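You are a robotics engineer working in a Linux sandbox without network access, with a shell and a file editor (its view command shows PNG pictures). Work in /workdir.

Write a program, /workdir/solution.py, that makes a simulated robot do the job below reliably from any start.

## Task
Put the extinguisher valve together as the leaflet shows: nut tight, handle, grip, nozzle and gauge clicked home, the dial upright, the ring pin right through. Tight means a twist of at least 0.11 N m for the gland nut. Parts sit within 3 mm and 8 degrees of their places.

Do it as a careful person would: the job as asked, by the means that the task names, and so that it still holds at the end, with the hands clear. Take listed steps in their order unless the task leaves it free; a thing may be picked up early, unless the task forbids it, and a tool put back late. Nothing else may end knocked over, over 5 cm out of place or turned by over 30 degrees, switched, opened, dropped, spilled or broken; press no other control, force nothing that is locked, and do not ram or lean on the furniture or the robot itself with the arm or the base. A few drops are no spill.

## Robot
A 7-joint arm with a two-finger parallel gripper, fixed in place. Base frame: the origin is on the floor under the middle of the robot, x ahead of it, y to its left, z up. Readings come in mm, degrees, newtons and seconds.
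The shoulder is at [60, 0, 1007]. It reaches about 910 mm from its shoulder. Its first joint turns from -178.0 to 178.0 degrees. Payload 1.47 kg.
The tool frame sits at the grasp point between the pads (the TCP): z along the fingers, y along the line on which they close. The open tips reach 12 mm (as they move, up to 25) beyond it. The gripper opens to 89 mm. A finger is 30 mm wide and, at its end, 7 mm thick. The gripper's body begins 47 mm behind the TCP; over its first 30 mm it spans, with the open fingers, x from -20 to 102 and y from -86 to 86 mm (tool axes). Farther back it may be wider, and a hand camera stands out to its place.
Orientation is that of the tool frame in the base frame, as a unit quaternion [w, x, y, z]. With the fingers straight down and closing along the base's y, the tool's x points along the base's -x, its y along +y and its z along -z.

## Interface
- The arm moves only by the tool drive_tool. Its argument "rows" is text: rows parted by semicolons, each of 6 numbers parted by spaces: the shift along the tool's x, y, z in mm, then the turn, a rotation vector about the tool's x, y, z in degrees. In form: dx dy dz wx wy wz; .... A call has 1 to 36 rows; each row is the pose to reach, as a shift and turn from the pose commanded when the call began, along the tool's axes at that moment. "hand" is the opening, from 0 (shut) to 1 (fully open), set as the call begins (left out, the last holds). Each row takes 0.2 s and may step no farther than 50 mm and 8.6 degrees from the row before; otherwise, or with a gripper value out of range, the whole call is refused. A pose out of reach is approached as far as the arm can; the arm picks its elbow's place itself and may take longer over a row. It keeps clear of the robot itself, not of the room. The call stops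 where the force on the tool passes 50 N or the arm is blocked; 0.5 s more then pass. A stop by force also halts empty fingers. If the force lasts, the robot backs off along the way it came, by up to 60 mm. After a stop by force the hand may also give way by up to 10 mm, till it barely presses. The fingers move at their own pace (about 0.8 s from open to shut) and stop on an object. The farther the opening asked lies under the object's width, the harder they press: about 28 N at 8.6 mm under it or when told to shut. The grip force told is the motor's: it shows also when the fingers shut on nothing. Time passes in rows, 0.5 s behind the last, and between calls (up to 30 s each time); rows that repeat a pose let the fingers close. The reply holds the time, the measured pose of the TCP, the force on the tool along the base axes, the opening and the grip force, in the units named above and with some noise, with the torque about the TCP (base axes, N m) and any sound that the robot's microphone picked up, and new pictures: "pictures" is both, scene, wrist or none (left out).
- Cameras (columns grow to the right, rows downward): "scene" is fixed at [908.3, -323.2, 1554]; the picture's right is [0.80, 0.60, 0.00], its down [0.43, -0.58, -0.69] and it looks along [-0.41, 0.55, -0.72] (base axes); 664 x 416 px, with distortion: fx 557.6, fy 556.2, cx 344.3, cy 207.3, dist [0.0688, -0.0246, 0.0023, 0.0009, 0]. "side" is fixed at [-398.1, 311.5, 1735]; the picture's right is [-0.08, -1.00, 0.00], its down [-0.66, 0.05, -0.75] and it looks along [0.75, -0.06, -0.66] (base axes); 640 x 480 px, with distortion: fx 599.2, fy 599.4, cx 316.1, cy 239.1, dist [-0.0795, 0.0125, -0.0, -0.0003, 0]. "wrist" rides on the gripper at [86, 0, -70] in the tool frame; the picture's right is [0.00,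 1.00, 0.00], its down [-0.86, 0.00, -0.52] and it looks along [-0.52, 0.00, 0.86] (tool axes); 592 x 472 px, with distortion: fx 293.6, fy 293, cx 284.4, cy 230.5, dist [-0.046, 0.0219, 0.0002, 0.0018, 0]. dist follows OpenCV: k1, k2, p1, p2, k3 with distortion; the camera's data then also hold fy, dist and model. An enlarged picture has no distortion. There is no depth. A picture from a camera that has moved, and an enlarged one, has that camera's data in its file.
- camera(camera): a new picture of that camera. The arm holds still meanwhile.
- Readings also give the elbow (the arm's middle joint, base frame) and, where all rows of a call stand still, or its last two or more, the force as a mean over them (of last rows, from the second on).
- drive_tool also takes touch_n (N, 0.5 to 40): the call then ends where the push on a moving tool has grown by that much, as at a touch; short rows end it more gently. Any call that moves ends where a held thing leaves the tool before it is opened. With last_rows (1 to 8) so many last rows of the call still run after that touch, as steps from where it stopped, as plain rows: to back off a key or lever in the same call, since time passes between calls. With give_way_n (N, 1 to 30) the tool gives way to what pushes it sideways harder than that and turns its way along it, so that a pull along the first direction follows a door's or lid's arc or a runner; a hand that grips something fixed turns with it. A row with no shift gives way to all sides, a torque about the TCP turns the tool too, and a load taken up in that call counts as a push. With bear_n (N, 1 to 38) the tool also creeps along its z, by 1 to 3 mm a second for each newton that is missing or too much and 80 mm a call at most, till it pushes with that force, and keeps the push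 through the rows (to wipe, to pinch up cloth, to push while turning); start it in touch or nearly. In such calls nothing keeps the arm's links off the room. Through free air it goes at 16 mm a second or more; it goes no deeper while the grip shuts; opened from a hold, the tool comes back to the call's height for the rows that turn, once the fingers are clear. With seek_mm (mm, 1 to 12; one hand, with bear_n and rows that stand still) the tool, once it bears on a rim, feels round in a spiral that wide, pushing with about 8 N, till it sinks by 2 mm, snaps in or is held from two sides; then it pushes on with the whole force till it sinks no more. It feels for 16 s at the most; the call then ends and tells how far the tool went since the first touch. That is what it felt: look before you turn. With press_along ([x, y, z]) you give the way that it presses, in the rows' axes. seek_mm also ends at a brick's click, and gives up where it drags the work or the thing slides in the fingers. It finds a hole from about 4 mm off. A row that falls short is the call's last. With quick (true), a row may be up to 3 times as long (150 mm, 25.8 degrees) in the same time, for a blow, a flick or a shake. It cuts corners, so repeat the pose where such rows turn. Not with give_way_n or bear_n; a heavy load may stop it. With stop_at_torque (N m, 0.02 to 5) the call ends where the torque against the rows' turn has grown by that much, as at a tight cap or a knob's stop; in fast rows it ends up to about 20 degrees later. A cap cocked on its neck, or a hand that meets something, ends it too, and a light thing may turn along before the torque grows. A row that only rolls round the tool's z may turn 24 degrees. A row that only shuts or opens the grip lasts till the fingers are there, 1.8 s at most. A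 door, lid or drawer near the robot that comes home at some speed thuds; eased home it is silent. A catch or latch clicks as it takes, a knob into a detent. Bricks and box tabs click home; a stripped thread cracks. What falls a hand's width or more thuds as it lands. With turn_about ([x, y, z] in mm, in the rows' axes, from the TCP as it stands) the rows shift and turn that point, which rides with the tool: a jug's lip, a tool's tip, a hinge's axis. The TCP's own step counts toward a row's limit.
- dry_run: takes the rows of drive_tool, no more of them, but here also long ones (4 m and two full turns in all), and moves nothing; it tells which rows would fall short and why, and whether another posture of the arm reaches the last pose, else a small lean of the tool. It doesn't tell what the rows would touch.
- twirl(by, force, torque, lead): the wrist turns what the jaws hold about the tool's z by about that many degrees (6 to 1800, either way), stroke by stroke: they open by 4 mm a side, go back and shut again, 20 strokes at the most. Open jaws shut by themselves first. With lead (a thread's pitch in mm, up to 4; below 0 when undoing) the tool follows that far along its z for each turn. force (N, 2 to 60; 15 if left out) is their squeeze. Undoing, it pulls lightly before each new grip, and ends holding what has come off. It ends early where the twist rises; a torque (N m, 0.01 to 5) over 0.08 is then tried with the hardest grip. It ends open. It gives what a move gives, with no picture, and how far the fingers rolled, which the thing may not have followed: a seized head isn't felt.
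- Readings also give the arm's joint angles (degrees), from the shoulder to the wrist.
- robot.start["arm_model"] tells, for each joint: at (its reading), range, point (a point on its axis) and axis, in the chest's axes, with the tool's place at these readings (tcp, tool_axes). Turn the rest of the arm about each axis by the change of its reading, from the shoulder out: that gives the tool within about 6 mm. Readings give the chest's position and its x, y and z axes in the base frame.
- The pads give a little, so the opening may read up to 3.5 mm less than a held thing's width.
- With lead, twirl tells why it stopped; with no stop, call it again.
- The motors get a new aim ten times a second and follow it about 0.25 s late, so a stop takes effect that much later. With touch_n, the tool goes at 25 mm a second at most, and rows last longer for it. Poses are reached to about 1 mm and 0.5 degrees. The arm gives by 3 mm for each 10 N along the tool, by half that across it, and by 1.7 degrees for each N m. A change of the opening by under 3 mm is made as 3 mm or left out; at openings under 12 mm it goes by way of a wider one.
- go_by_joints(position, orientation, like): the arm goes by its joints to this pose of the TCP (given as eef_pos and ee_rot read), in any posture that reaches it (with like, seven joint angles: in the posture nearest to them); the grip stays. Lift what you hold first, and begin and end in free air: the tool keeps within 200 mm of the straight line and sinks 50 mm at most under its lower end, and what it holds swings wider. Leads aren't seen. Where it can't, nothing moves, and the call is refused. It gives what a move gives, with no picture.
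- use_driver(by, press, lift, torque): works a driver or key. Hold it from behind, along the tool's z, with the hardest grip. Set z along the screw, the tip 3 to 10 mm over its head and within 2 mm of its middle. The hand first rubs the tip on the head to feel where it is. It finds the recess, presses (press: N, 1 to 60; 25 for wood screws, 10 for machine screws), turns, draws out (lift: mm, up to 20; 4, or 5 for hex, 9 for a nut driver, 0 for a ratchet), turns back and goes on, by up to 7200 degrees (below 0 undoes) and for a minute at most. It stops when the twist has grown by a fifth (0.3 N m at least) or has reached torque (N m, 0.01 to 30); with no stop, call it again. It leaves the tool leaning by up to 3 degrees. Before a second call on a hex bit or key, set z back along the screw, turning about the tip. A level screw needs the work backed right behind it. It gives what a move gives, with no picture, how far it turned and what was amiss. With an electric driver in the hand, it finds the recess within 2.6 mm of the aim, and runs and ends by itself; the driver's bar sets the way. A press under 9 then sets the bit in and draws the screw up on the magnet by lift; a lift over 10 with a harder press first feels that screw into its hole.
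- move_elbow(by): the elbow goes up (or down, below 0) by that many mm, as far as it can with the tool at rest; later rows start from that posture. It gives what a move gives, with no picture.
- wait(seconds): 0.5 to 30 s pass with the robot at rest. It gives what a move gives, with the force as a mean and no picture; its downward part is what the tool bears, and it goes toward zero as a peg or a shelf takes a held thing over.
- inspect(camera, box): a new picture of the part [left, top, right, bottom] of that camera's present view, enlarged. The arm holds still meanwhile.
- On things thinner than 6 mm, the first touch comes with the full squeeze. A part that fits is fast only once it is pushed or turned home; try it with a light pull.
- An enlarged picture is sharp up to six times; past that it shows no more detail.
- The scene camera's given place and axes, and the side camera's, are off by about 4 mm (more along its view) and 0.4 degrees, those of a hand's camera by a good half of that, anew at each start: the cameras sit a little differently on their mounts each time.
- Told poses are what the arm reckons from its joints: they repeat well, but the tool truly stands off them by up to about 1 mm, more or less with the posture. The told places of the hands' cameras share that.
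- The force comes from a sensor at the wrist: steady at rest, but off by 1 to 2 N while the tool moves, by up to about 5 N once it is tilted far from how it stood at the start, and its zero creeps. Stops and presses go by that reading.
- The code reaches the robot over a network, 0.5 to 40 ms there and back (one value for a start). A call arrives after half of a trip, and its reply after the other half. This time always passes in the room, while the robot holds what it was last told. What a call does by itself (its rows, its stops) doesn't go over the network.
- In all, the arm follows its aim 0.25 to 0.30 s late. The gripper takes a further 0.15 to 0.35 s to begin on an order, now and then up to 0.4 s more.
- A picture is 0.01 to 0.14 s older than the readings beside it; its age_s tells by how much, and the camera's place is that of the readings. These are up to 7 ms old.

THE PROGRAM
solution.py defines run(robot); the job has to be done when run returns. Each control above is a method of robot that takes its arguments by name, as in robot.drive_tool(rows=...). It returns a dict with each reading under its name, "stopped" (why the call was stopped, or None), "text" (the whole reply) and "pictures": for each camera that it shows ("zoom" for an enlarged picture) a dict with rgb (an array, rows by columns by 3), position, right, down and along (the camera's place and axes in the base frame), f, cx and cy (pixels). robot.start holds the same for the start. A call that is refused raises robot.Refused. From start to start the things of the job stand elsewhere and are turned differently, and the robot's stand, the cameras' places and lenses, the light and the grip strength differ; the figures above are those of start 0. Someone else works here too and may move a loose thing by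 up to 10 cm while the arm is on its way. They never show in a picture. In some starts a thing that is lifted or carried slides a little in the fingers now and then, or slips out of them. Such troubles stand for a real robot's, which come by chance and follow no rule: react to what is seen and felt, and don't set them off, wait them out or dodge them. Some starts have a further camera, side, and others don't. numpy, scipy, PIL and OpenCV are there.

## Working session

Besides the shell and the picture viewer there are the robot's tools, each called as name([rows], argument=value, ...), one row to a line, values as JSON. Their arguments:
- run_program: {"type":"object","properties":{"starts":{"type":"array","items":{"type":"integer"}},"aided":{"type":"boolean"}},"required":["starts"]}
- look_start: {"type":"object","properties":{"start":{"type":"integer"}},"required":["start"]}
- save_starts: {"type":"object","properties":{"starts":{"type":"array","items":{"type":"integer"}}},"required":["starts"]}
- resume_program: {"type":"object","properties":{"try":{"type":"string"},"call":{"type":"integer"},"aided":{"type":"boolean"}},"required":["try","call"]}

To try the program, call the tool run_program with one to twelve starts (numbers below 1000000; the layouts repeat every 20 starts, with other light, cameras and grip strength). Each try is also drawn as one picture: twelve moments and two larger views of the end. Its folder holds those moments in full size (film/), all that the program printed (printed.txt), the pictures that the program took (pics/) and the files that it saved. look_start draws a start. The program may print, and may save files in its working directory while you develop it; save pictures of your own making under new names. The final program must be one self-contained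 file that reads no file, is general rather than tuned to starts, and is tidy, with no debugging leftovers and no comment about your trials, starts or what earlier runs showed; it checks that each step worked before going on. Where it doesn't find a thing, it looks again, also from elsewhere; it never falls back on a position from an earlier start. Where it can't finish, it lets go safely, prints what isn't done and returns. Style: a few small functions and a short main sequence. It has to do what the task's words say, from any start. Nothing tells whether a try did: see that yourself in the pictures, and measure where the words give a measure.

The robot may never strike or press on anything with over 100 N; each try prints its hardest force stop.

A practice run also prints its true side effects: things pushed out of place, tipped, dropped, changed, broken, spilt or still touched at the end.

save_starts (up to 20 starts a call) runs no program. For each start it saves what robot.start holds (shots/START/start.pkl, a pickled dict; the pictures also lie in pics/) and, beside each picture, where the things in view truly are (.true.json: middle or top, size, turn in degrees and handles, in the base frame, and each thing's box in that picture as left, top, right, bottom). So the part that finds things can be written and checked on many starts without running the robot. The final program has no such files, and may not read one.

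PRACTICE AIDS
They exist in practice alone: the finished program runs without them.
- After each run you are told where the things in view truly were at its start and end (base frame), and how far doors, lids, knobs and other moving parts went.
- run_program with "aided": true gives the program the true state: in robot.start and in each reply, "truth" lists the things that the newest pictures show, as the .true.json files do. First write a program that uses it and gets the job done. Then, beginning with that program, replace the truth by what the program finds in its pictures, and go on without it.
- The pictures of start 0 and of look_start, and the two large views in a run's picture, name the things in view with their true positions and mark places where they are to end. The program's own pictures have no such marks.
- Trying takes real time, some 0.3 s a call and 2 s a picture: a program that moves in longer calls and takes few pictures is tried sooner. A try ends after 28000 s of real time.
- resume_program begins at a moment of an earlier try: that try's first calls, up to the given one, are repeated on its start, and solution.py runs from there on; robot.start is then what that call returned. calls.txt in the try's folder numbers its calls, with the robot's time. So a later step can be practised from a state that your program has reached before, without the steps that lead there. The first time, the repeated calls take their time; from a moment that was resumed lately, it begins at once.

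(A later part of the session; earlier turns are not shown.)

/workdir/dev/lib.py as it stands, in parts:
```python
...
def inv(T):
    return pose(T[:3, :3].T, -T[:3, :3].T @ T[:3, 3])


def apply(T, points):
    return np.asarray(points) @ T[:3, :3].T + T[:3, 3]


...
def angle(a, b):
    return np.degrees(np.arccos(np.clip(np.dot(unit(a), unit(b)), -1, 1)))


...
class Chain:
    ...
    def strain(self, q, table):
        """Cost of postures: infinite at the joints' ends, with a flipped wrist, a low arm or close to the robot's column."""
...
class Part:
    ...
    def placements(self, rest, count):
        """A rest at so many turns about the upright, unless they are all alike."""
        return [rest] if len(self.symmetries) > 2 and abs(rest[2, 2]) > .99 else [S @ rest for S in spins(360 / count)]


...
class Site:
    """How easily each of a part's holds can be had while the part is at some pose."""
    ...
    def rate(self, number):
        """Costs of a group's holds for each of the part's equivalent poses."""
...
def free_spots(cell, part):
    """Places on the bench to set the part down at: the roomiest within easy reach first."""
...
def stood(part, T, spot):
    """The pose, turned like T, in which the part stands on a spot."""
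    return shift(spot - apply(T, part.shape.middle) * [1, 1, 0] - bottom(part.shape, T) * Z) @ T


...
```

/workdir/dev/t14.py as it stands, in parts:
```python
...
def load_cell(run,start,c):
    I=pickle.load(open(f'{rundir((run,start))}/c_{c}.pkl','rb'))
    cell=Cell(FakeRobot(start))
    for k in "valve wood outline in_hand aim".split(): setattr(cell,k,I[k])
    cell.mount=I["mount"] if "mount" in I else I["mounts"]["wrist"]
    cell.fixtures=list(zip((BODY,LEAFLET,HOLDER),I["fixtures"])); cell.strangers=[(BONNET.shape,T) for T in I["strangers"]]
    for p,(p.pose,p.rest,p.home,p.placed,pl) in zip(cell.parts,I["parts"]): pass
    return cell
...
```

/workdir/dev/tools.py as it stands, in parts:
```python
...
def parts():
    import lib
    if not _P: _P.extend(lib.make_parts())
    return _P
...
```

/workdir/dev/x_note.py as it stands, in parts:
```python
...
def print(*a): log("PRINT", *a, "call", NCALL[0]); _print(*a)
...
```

```bash
cd /workdir && cat > /tmp/d.py <<'E'
from tools import *
from lib import *
from t14 import load_cell
from t11 import desc
cell=load_cell(34,5,348); p=cell.parts[2]
here=Site(cell,p,p.pose); spots=free_spots(cell,p); print([apply(inv(cell.valve),s).round() for s in spots])
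print([(int(angle(g.grasp[:3,2],-Z)),len(g.costs),g.seats, np.isfinite(here.rate(n)).any(0).sum()) for n,g in enumerate(p.holds)])
for T in p.stopovers:
    sites=[Site(cell,p,stood(p,U,spot)) for spot,U in product(spots,p.placements(T,12))]
    print('stopover',T[2,2].round(2),[sum(np.isfinite(s.strain[n]).any() for s in sites) for n in range(len(p.holds))])
    print('   rated',[sum(np.isfinite(s.rate(n)).any() for s in sites) for n in range(len(p.holds))])
    print('   both',[sum(np.isfinite(s.rate(n).min(0)+here.rate(n).min(0)).any() for s in sites) for n in range(len(p.holds))])
E
dev/py /tmp/d.py
```

```text
[array([-80., 100.,   0.]), array([-100.,  -80.,    0.])]
[(0, 100, True, np.int64(0)), (0, 100, True, np.int64(0)), (15, 99, True, np.int64(0)), (15, 99, True, np.int64(0)), (30, 87, True, np.int64(0)), (30, 87, True, np.int64(0)), (38, 74, True, np.int64(0)), (38, 74, True, np.int64(0)), (45, 84, True, np.int64(0)), (45, 84, True, np.int64(0)), (52, 72, True, np.int64(0)), (52, 72, True, np.int64(0)), (60, 62, True, np.int64(0)), (60, 62, True, np.int64(0)), (60, 84, False, np.int64(0)), (60, 84, False, np.int64(0)), (69, 68, False, np.int64(0)), (69, 68, False, np.int64(0)), (79, 63, False, np.int64(0)), (79, 63, False, np.int64(0)), (89, 47, False, np.int64(0)), (89, 47, False, np.int64(0)), (104, 56, False, np.int64(0)), (104, 56, False, np.int64(0)), (119, 84, False, np.int64(0)), (119, 84, False, np.int64(18)), (134, 108, False, np.int64(17)), (134, 108, False, np.int64(24)), (149, 110, False, np.int64(26)), (149, 110, False, np.int64(26))]
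stopover 1.0 [np.int64(2), np.int64(2), np.int64(2), np.int64(2), np.int64(2), np.int64(2), np.int64(2), np.int64(2), np.int64(2), np.int64(2), np.int64(2), np.int64(2), np.int64(2), np.int64(2), np.int64(2), np.int64(2), np.int64(0), np.int64(0), np.int64(0), np.int64(0), np.int64(0), np.int64(0), np.int64(0), np.int64(0), np.int64(0), np.int64(0), np.int64(0), np.int64(0), np.int64(0), np.int64(0)]
   rated [np.int64(2), np.int64(2), np.int64(2), np.int64(2), np.int64(2), np.int64(2), np.int64(2), np.int64(2), np.int64(2), np.int64(2), np.int64(2), np.int64(0), np.int64(2), np.int64(0), np.int64(2), np.int64(0), np.int64(0), np.int64(0), np.int64(0), np.int64(0), np.int64(0), np.int64(0), np.int64(0), np.int64(0), np.int64(0), np.int64(0), np.int64(0), np.int64(0), np.int64(0), np.int64(0)]
   both [np.int64(0), np.int64(0), np.int64(0), np.int64(0), np.int64(0), np.int64(0), np.int64(0), np.int64(0), np.int64(0), np.int64(0), np.int64(0), np.int64(0), np.int64(0), np.int64(0), np.int64(0), np.int64(0), np.int64(0), np.int64(0), np.int64(0), np.int64(0), np.int64(0), np.int64(0), np.int64(0), np.int64(0), np.int64(0), np.int64(0), np.int64(0), np.int64(0), np.int64(0), np.int64(0)]
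stopover 0.0 [np.int64(0), np.int64(0), np.int64(0), np.int64(0), np.int64(20), np.int64(20), np.int64(20), np.int64(20), np.int64(22), np.int64(20), np.int64(22), np.int64(22), np.int64(23), np.int64(22), np.int64(23), np.int64(22), np.int64(24), np.int64(24), np.int64(24), np.int64(24), np.int64(24), np.int64(24), np.int64(24), np.int64(24), np.int64(22), np.int64(23), np.int64(20), np.int64(22), np.int64(20), np.int64(20)]
   rated [np.int64(0), np.int64(0), np.int64(0), np.int64(0), np.int64(0), np.int64(12), np.int64(0), np.int64(14), np.int64(15), np.int64(16), np.int64(17), np.int64(19), np.int64(19), np.int64(22), np.int64(19), np.int64(22), np.int64(21), np.int64(24), np.int64(24), np.int64(24), np.int64(24), np.int64(24), np.int64(24), np.int64(23), np.int64(22), np.int64(19), np.int64(16), np.int64(15), np.int64(12), np.int64(0)]
   both [np.int64(0), np.int64(0), np.int64(0), np.int64(0), np.int64(0), np.int64(0), np.int64(0), np.int64(0), np.int64(0), np.int64(0), np.int64(0), np.int64(0), np.int64(0), np.int64(0), np.int64(0), np.int64(0), np.int64(0), np.int64(0), np.int64(0), np.int64(0), np.int64(0), np.int64(0), np.int64(0), np.int64(0), np.int64(0), np.int64(0), np.int64(0), np.int64(0), np.int64(0), np.int64(0)]
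stopover 0.0 [np.int64(0), np.int64(0), np.int64(0), np.int64(0), np.int64(20), np.int64(20), np.int64(20), np.int64(20), np.int64(22), np.int64(20), np.int64(22), np.int64(22), np.int64(23), np.int64(22), np.int64(23), np.int64(22), np.int64(24), np.int64(24), np.int64(24), np.int64(24), np.int64(24), np.int64(24), np.int64(24), np.int64(24), np.int64(22), np.int64(23), np.int64(20), np.int64(22), np.int64(20), np.int64(20)]
   rated [np.int64(0), np.int64(0), np.int64(0), np.int64(0), np.int64(0), np.int64(12), np.int64(0), np.int64(14), np.int64(15), np.int64(16), np.int64(17), np.int64(19), np.int64(19), np.int64(22), np.int64(19), np.int64(22), np.int64(21), np.int64(24), np.int64(24), np.int64(24), np.int64(24), np.int64(24), np.int64(24), np.int64(23), np.int64(22), np.int64(19), np.int64(16), np.int64(15), np.int64(12), np.int64(0)]
   both [np.int64(0), np.int64(0), np.int64(0), np.int64(0), np.int64(0), np.int64(0), np.int64(0), np.int64(0), np.int64(0), np.int64(0), np.int64(0), np.int64(0), np.int64(0), np.int64(0), np.int64(0), np.int64(0), np.int64(0), np.int64(0), np.int64(0), np.int64(0), np.int64(0), np.int64(0), np.int64(0), np.int64(0), np.int64(0), np.int64(0), np.int64(0), np.int64(0), np.int64(0), np.int64(0)]
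```

```bash
cd /workdir; wc -l src/*.py; ls dev; ls runs | tail -8
```

```text
  244 src/1_geometry.py
  132 src/2_models.py
  247 src/3_vision.py
  185 src/4_arm.py
  134 src/5_parts.py
  122 src/6_cell.py
  218 src/7_find.py
  119 src/8_plan.py
  279 src/9_job.py
 1680 total
base0.py
body.pkl
body2.pkl
build.sh
calls.sh
e1.py
e10.py
e11.py
e12.py
e13.py
e14.py
e15.py
e16.py
e2.py
e3.py
e4.py
e5.py
e6.py
e7.py
e8.py
e9.py
ed.py
ex.py
g1.py
k1.py
kin1.py
lib.py
m1.py
m2.py
m3.py
m4.py
m5.py
mock.py
odd.py
py
seeks.py
seg.sh
show.sh
slides.py
snaps.py
t1.py
t10.py
t11.py
t12.py
t13.py
t14.py
t15.py
t16.py
t17.py
t18.py
t19.py
t2.py
t20.py
t21.py
t22.py
t23.py
t24.py
t25.py
t26.py
t27.py
t28.py
t29.py
t3.py
t30.py
t4.py
t5.py
t6.py
t7.py
t8.py
t9.py
tools.py
tq.sh
vis0.py
x_common.py
x_drop.py
x_log.py
x_note.py
033_start19
033_start7
034_start0
034_start2
034_start3
034_start36
034_start37
034_start5
```

```bash
cd /workdir; cat src/1_*.py src/2_*.py
```

```text
"""Assemble the extinguisher valve in the leaflet's order.

Every thing is a small solid model, found by matching its edges in pictures of the wrist camera.
Grasps are chosen by checking the hand against those models and against the arm's reach.
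Lengths are in mm, angles in degrees, poses are 4 x 4 matrices in the robot's base frame.
"""
from contextlib import suppress
from copy import copy
from dataclasses import dataclass, replace
from functools import cached_property, lru_cache, partial
from itertools import chain, product

import cv2
import numpy as np
from scipy.linalg import block_diag
from scipy.optimize import linear_sum_assignment
from scipy.spatial import ConvexHull
from scipy.spatial.transform import Rotation

X, Y, Z = np.eye(3)
SAME = np.eye(4)
COLOURS = ("blue", "red", "green", "gold", "dark", "bright", "wood")


class Trouble(Exception):
    """A step did not work out."""


class Refusal(Trouble):
    """The robot would not make a move."""


class Lost(Trouble):
    """Trying the step again would not help."""


# ---------------------------------------------------------------- poses

def norm(v):
    return np.sqrt(np.square(v).sum(-1))


def unit(v):
    return np.asarray(v, float) / (norm(v)[..., None] + 1e-12)


def pose(R=np.eye(3), p=(0, 0, 0)):
    T = np.eye(4)
    T[:3, :3], T[:3, 3] = R, p
    return T


def shift(v):
    return pose(p=v)


def nudge(d):
    """Pose from a shift and a rotation vector."""
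    return pose(Rotation.from_rotvec(d[3:], degrees=True).as_matrix(), d[:3])


def twist(T):
    """Shift and rotation vector of a pose."""
    return np.r_[T[:3, 3], Rotation.from_matrix(T[:3, :3]).as_rotvec(degrees=True)]


def turn(axis, angle):
    return nudge(np.r_[0, 0, 0, unit(axis) * angle])


def frame(z, x, p=(0, 0, 0)):
    z = unit(z)
    y = unit(np.cross(z, x))
    return pose(np.column_stack([np.cross(y, z), y, z]), p)


def inv(T):
    return pose(T[:3, :3].T, -T[:3, :3].T @ T[:3, 3])


def apply(T, points):
    return np.asarray(points) @ T[:3, :3].T + T[:3, 3]


def heading(azimuth, elevation=0):
    a, e = np.radians([azimuth, elevation])
    return np.array([np.cos(a) * np.cos(e), np.sin(a) * np.cos(e), np.sin(e)])


def angle(a, b):
    return np.degrees(np.arccos(np.clip(np.dot(unit(a), unit(b)), -1, 1)))


def spins(step, end=360):
    return [turn(Z, a) for a in np.arange(0, end, step)]


def around(axis, count):
    F = frame(axis, np.eye(3)[np.argmin(np.abs(axis))])
    a = (np.arange(count) + .5) * 2 * np.pi / count
    return np.outer(np.cos(a), F[:3, 0]) + np.outer(np.sin(a), F[:3, 1])


def grid(xs, ys, z=0.):
    return np.array([(x, y, z) for x in xs for y in ys], float)


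# ---------------------------------------------------------------- solid models

def rect(x0, x1, y0, y1, bevel=0):
    if not bevel:
        return [(x0, y0), (x1, y0), (x1, y1), (x0, y1)]
    return [(x0 + bevel, y0), (x1 - bevel, y0), (x1, y0 + bevel), (x1, y1 - bevel),
            (x1 - bevel, y1), (x0 + bevel, y1), (x0, y1 - bevel), (x0, y0 + bevel)]


class Shape:
    """Convex solids with the edges and colours that a camera sees of them."""

    def __init__(self, pitch=1.5):
        self.pitch = pitch
        self.edges = np.zeros((0, 8))      # point, tangent, radius of a round outline, its slope
        self.cloud = np.zeros((0, 3))
        self.solids = []
        self.painted, self.colours = np.zeros((0, 3)), np.zeros(0, int)

    def add(self, points, tangent, radius=0., slope=0.):
        for side in (1, -1) if np.any(radius) else (1,):
            one = side * np.ones(len(points))
            rows = np.column_stack([points, np.broadcast_to(tangent, points.shape), one * radius, one * slope])
            self.edges = np.vstack([self.edges, rows])

    def line(self, a, b, r0=0., r1=0.):
        a, b = np.array(a, float), np.array(b, float)
        count = int(norm(b - a) / self.pitch)
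        t = (np.arange(count) + .5) / max(count, 1)
        self.add(a + np.outer(t, b - a), unit(b - a), r0 + t * (r1 - r0), (r1 - r0) / norm(b - a))
        return self

    def path(self, *points):
            self.line(a, b)
        return self

    def circle(self, centre, axis, radius, tube=0.):
        out = around(axis, max(12, int(2 * np.pi * radius / self.pitch)))
        self.add(centre + radius * out, np.cross(axis, out), tube)
        if tube:
            self.cloud = np.vstack([self.cloud] + [centre + radius * out + tube * d for d in (out, axis, -axis)])
        return self

    def solid(self, foot, top):
        planes = ConvexHull(np.vstack([foot, top])).equations
        self.solids.append(planes[np.unique(planes.round(3), axis=0, return_index=True)[1]])
        ends = [(c, np.roll(c, 1, 0)) for c in (foot, top)] + [(foot, top)]
        lines = [np.linspace(a, b, int(norm(b - a) / (2.5 * self.pitch)) + 1, endpoint=False)
                 for starts, stops in ends for a, b in zip(starts, stops)]
        self.cloud = np.vstack([self.cloud, (foot + top).mean(0) / 2] + lines)

    def prism(self, outline, low, high, axis=2):
        foot, top = (np.insert(np.array(outline, float), axis, v, axis=1) for v in (low, high))
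        self.solid(foot, top)
        self.path(*foot, foot[0]).path(*top, top[0])
        for a, b in zip(foot, top):
            self.line(a, b)
        return self

    def cone(self, z0, r0, z1, r1, rims=(0, 1), origin=(0, 0, 0), axis=Z):
        ends = [(origin + axis * z0, r0), (origin + axis * z1, r1)]
        self.solid(*(c + r * around(axis, 14) for c, r in ends))
        self.line(ends[0][0], ends[1][0], r0, r1)
        for i in rims:
            self.circle(ends[i][0], axis, ends[i][1])
        return self

    def paint(self, colour, points):
        self.painted = np.vstack([self.painted, points])
        self.colours = np.r_[self.colours, [COLOURS.index(colour)] * len(points)]
        return self

    @cached_property
    def planes(self):
        most = max(map(len, self.solids))
        return np.array([np.resize(s, (most, 4)) for s in self.solids], np.float32).transpose(1, 0, 2)

    @cached_property
    def middle(self):
        return (self.cloud.min(0) + self.cloud.max(0)) / 2

    @cached_property
    def radius(self):
        return norm(self.cloud - self.middle).max()

    def heights(self, points):
        """Height of each point over each face: faces x solids x points."""
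        return self.planes[..., :3] @ points.T.astype(np.float32) + self.planes[..., 3:]

    def contains(self, points):
        return self.heights(points).max(0).min(0) < 0

    def distances(self, points, moves, within):
        """Least distance to the points, up to `within`, after each of some moves of them all."""
        reach = within + norm(moves).max()
        heights = self.heights(points[norm(points - self.middle) < self.radius + reach])
        solids, near = np.nonzero(heights.max(0) < reach)
        rises = self.planes[..., :3] @ moves.T.astype(np.float32)
        return (heights[:, solids, near, None] + rises[:, solids]).max(0).min(0, initial=within)

    def hides(self, points, eye, shrink):
        start = self.heights(points) + shrink
        rate = self.heights(eye[None]) + shrink - start
        t = -start / np.where(np.abs(rate) < 1e-6, 1e-6, rate)
        enter = np.maximum(np.where(rate < 0, t, 0).max(0), 0)
        return (enter < np.where(rate >= 0, t, 1 - 18 / norm(eye - points)).min(0)).any(0)

    def outline(self, eye, most):
        edges = self.edges[np.linspace(0, len(self.edges) - 1, min(most, len(self.edges))).astype(int)]
        side = unit(np.cross(edges[:, 3:6], eye - edges[:, :3]))
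        return edges[:, :3] + edges[:, 6:7] * side, edges[:, 3:6] + edges[:, 7:8] * side


def bottom(shape, T):
    return (shape.cloud @ T[2, :3]).min() + T[2, 3]


def foremost(shape, T, way):
    """The middle of what stands out farthest in a direction on a placed shape."""
    cloud = apply(T, shape.cloud)
    return cloud[cloud @ way > (cloud @ way).max() - 1].mean(0)


def clearances(shape, T, moves, others, within):
    """Least gap, up to `within`, between other placed shapes and a placed shape after each of some moves."""
    gaps = np.full(len(moves), float(within))
    for other, U in others:
        D = inv(U) @ T
        if norm(apply(D, shape.middle) - other.middle) < shape.radius + other.radius + within + norm(moves).max():
            gaps = np.minimum(gaps, other.distances(apply(D, shape.cloud), moves @ U[:3, :3], within))
            gaps = np.minimum(gaps, shape.distances(apply(inv(D), other.cloud), -moves @ T[:3, :3], within))
    return gaps


def clearance(shape, T, others, within=30.):
    return clearances(shape, T, np.zeros((1, 3)), others, within)[0]
# ---------------------------------------------------------------- the hand and the things

FULL_OPENING = 89.
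CAMERA = frame([-.5177, 0, .8555], Y, [86, 0, -70])


def tip_reach(opening):
    """How far the finger tips stand beyond the TCP: the fingers swing on links."""
    return np.sqrt(55 ** 2 - (opening / 2 - 8.8) ** 2) - 29.6


@lru_cache(None)
def hand_shape(opening, sweep=0):
    """The hand at an opening, with the room that its fingers take to open by `sweep` more."""
    shape, tip = Shape(4), tip_reach(opening)
    inner, outer, elbow = opening / 2, (opening + sweep) / 2, 52 + .385 * (opening + sweep)
    for k in (1, -1):
        shape.prism(rect(k * inner, k * (outer + 7), tip - 20, tip), -15, 15, 0)
        link = [(inner, tip - 20), (outer + 13, tip - 20), (outer + 20, tip - 42), (elbow, -38), (elbow, -62), (inner, -62)]
        shape.prism([(k * y, z) for y, z in link], -16, 16, 0)
    shape.pitch = 10
    shape.prism([(-20, -47), (20, -47), (38, -140), (-38, -140)], -52, 52, 1)
    shape.prism(rect(-62, -25, -130, -85), -20, 20, 1)
    shape.prism([(70, -79), (102, -60), (116, -85), (86, -104)], -18, 18, 1)
    shape.prism([(90, -85), (98, -95), (38, -135), (30, -125)], -6, 6, 1)
    return shape.prism(rect(-50, 50, -50, 50, 29), -290, -140)


def body_shape():
    """The valve body on its jig: x towards the nozzle's port, the gauge's port towards -y."""
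    shape = Shape(3).prism(rect(-49.6, 49.6, -39.7, 39.7), 0, 9.8).prism(rect(-71.9, 71.9, -11.9, 11.9), 0, 3.7)
    shape.pitch = 2
    shape.cone(10, 19, 35, 19, [1]).cone(35, 15.5, 45, 15.5, []).prism(rect(-20, 20, -18, 18, 3), 45, 77)
    shape.prism(rect(-15, 15, -14, 14, 1.5), 76, 87.5).cone(87, 11, 98.3, 11, [1]).circle(98.6 * Z, Z, 8.4)
    for axis, face in ((X, 30), (-Y, 28)):
        shape.cone(17, 9.5, face - .3, 9.5, [1], 60 * Z, axis).circle(60 * Z + (face - 1.4) * axis, axis, 4.8)
    shape.paint("blue", grid((-42, -25, 25, 42), (-15, 0, 15, 32), 10)).paint("blue", grid((-54, 54), (-8, 8), 4))
    return shape.paint("gold", [(0, -17.5, 72), (19.5, 0, 72), (0, 17.5, 60), (-19.5, 0, 60), (13, 0, 88), (-13, 0, 88)])


def holder_shape():
    """The parts' holder, with a peg at both ends because they are hard to tell apart."""
    shape = Shape(4).prism(rect(-55, 55, -85, 85, 4), 0, 17.8)
    for k in (1, -1):
        shape.solid(*((30 * k, 60 * k, z) + 4 * around(Z, 8) for z in (17, 25)))
    return shape.paint("dark", grid((-47, 0, 47), (-77, -30, 30, 77), 18))


def leaflet_shape():
    """The leaflet on its stand, from the middle of its lower edge backwards."""
    shape = Shape(10).path((-210, 60, 105), (-210, 0, 0), (210, 0, 0), (210, 60, 105))
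    shape.solid(*(np.array([(x, 0, 0), (x, 200, 0), (x, 165, 275), (x, 150, 275)]) for x in (-212, 212)))
    shape.paint("bright", grid(range(-200, 201, 25), (3,), 7))
    return shape.paint("wood", grid(range(-200, 201, 50), (-10,))).paint("wood", grid((-222, 222), (-5, 0, 5)))


def spring_shape():
    shape = Shape(1).cone(.5, 6.9, 23.5, 6.9).circle(.5 * Z, Z, 5.1).circle(23.5 * Z, Z, 5.1)
    shape.paint("bright", [6.9 * d + z * Z for z in (6, 12, 18) for d in around(Z, 10)])
    return shape.paint("bright", [6 * d + z * Z for z in (.5, 23.5) for d in around(Z, 8)])


def stem_shape():
    shape = Shape(1).cone(0, 4, 9, 4, [0]).cone(9, 7.8, 12.4, 7.8).cone(12.4, 7.9, 16, 7.9, [1])
    shape.cone(16, 4, 42.7, 4, []).cone(42.7, 4, 44, 2.8, [1])
    shape.paint("dark", 7.8 * around(Z, 8) + 10.5 * Z)
    return shape.paint("gold", [4 * d + z * Z for z in (22, 30, 38) for d in around(Z, 8)])


def nut_shape():
    shape = Shape(1.2).cone(0, 13.3, 16, 13.3).circle(16 * Z, Z, 4.9).circle(0 * Z, Z, 10.8)
    return shape.paint("bright", [r * d + z * Z for r, z in ((9, 16), (13.3, 5), (13.3, 11), (12, 0)) for d in around(Z, 10)])


def bonnet_shape():
    """A part of the job next door that looks much like the nut."""
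    shape = Shape(1.5).cone(0, 15.5, 18, 15.5).circle(18 * Z, Z, 4.2)
    return shape.paint("bright", 10 * around(Z, 8) + 18 * Z)


def handle_shape():
    shape = Shape(2).prism(rect(-20.9, 25, -18.6, 18.6), 0, 11.8).prism(rect(-89, -20.9, .5, 9.8), -9.4, 9.4, 1)
    cheek = [(-20.9, 11.8), (25, 11.8), (25, 48.3), (19.2, 54), (-15.1, 54), (-20.9, 48.3)]
    for k in (1, -1):
        shape.prism(cheek, 15.8 * k, 18.8 * k, 1).circle(np.array([-12, 18.8 * k, 42]), Y, 3)
        shape.paint("dark", [(x, 18.8 * k, z) for x in (-14, 2, 18) for z in (8, 28, 48)])
        shape.paint("dark", [(x, 9.4 * k, 5) for x in range(-84, -25, 11)])
    shape.paint("dark", grid(range(-84, -25, 11), (0,), 10))
    return shape.cone(-16, 3, 16, 3, [], (20, 0, 46.5), Y)


def grip_shape():
    core = [(-106.8, 0), (8.6, 0), (8.6, 12), (4.7, 15.9), (-35, 15.9), (-104.2, 8.8), (-106.8, 6.2)]
    flank = [(-105.5, 0), (7.3, 0), (7.3, 11.4), (4.1, 14.6), (-35, 14.6), (-103.6, 7.5), (-105.5, 5.6)]
    shape = Shape(2).prism(core, -12.6, 12.6, 1).prism(flank, -13.9, 13.9, 1)
    for y in (-13.9, 13.9):
        shape.path((-3.6, y, 0), (-3.6, y, 3), (3.6, y, 3), (3.6, y, 0))
        shape.paint("red", [(x, y, 5) for x in range(-100, 0, 19)])
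    for x in range(-100, 5, 20):
        shape.paint("red", grid((x,), (-9, 9), min(15.8, 19.7 + .1 * x))).paint("red", grid((x,), (-9, 9), 0))
    return shape


def pin_shape():
    """The rod's edges count double, since they alone tell which way the pin points."""
    shape = Shape(1.2).cone(0, 1.9, 45.3, 1.9, []).line(0 * Z, 45.3 * Z, 1.9, 1.9).circle(59.5 * Z, Y, 12.8, 1.5)
    return shape.paint("gold", 12.8 * around(Y, 12) + 59.5 * Z)


def gauge_shape():
    """The dial faces +z, with the green field towards +y."""
    shape = Shape(1.2).cone(0, 3.3, 1.2, 4.5).cone(1.2, 4.5, 9, 4.5, [1])
    shape.cone(9, 13.5, 10.5, 15, [0]).cone(10.5, 15, 23.5, 15).cone(23.5, 15, 25, 13.6, [1])
    dial = 25 * Z
    shape.path(*(dial + 11.4 * heading(a) for a in np.linspace(20, 160, 19)))
    for a in (20, 66.7, 113.3):
        shape.line(dial + 2.5 * heading(a), dial + 11 * heading(a))
    for colour, a in (("gold", 43), ("green", 90), ("red", 137)):
        shape.paint(colour, [dial + 8 * heading(a - 7), dial + 8 * heading(a + 7)])
    shape.paint("bright", [dial + 7 * heading(a) for a in (230, 270, 310)]).paint("bright", 15 * around(Z, 12) + 17 * Z)
    return shape.paint("gold", [*4.5 * around(Z, 6) + 4 * Z, 0 * Z]).paint("bright", 10 * around(Z, 8) + 9 * Z)


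def nozzle_shape():
    shape = Shape(1.2).cone(0, 3.2, 1.2, 4.4, [0]).cone(1.2, 4.4, 9, 4.4, []).cone(9, 8, 19, 8, [0])
    shape.cone(19, 8, 20.8, 6.8, []).cone(20.8, 6.8, 55.2, 11.5, [1]).circle(55.2 * Z, Z, 9.7)
    return shape.paint("dark", [r * d + z * Z for z, r in ((14, 8), (30, 8.1), (40, 9.4), (50, 10.8)) for d in around(Z, 7)])


BODY, HOLDER, LEAFLET = body_shape(), holder_shape(), leaflet_shape()
UPRIGHT = Shape(4).cone(10, 19, 45, 19).prism(rect(-20, 30, -28, 18, 5), 45, 77).cone(77, 16, 99, 11)
SOCKETS = grid((-30, 30), (-60, 0, 60))
```

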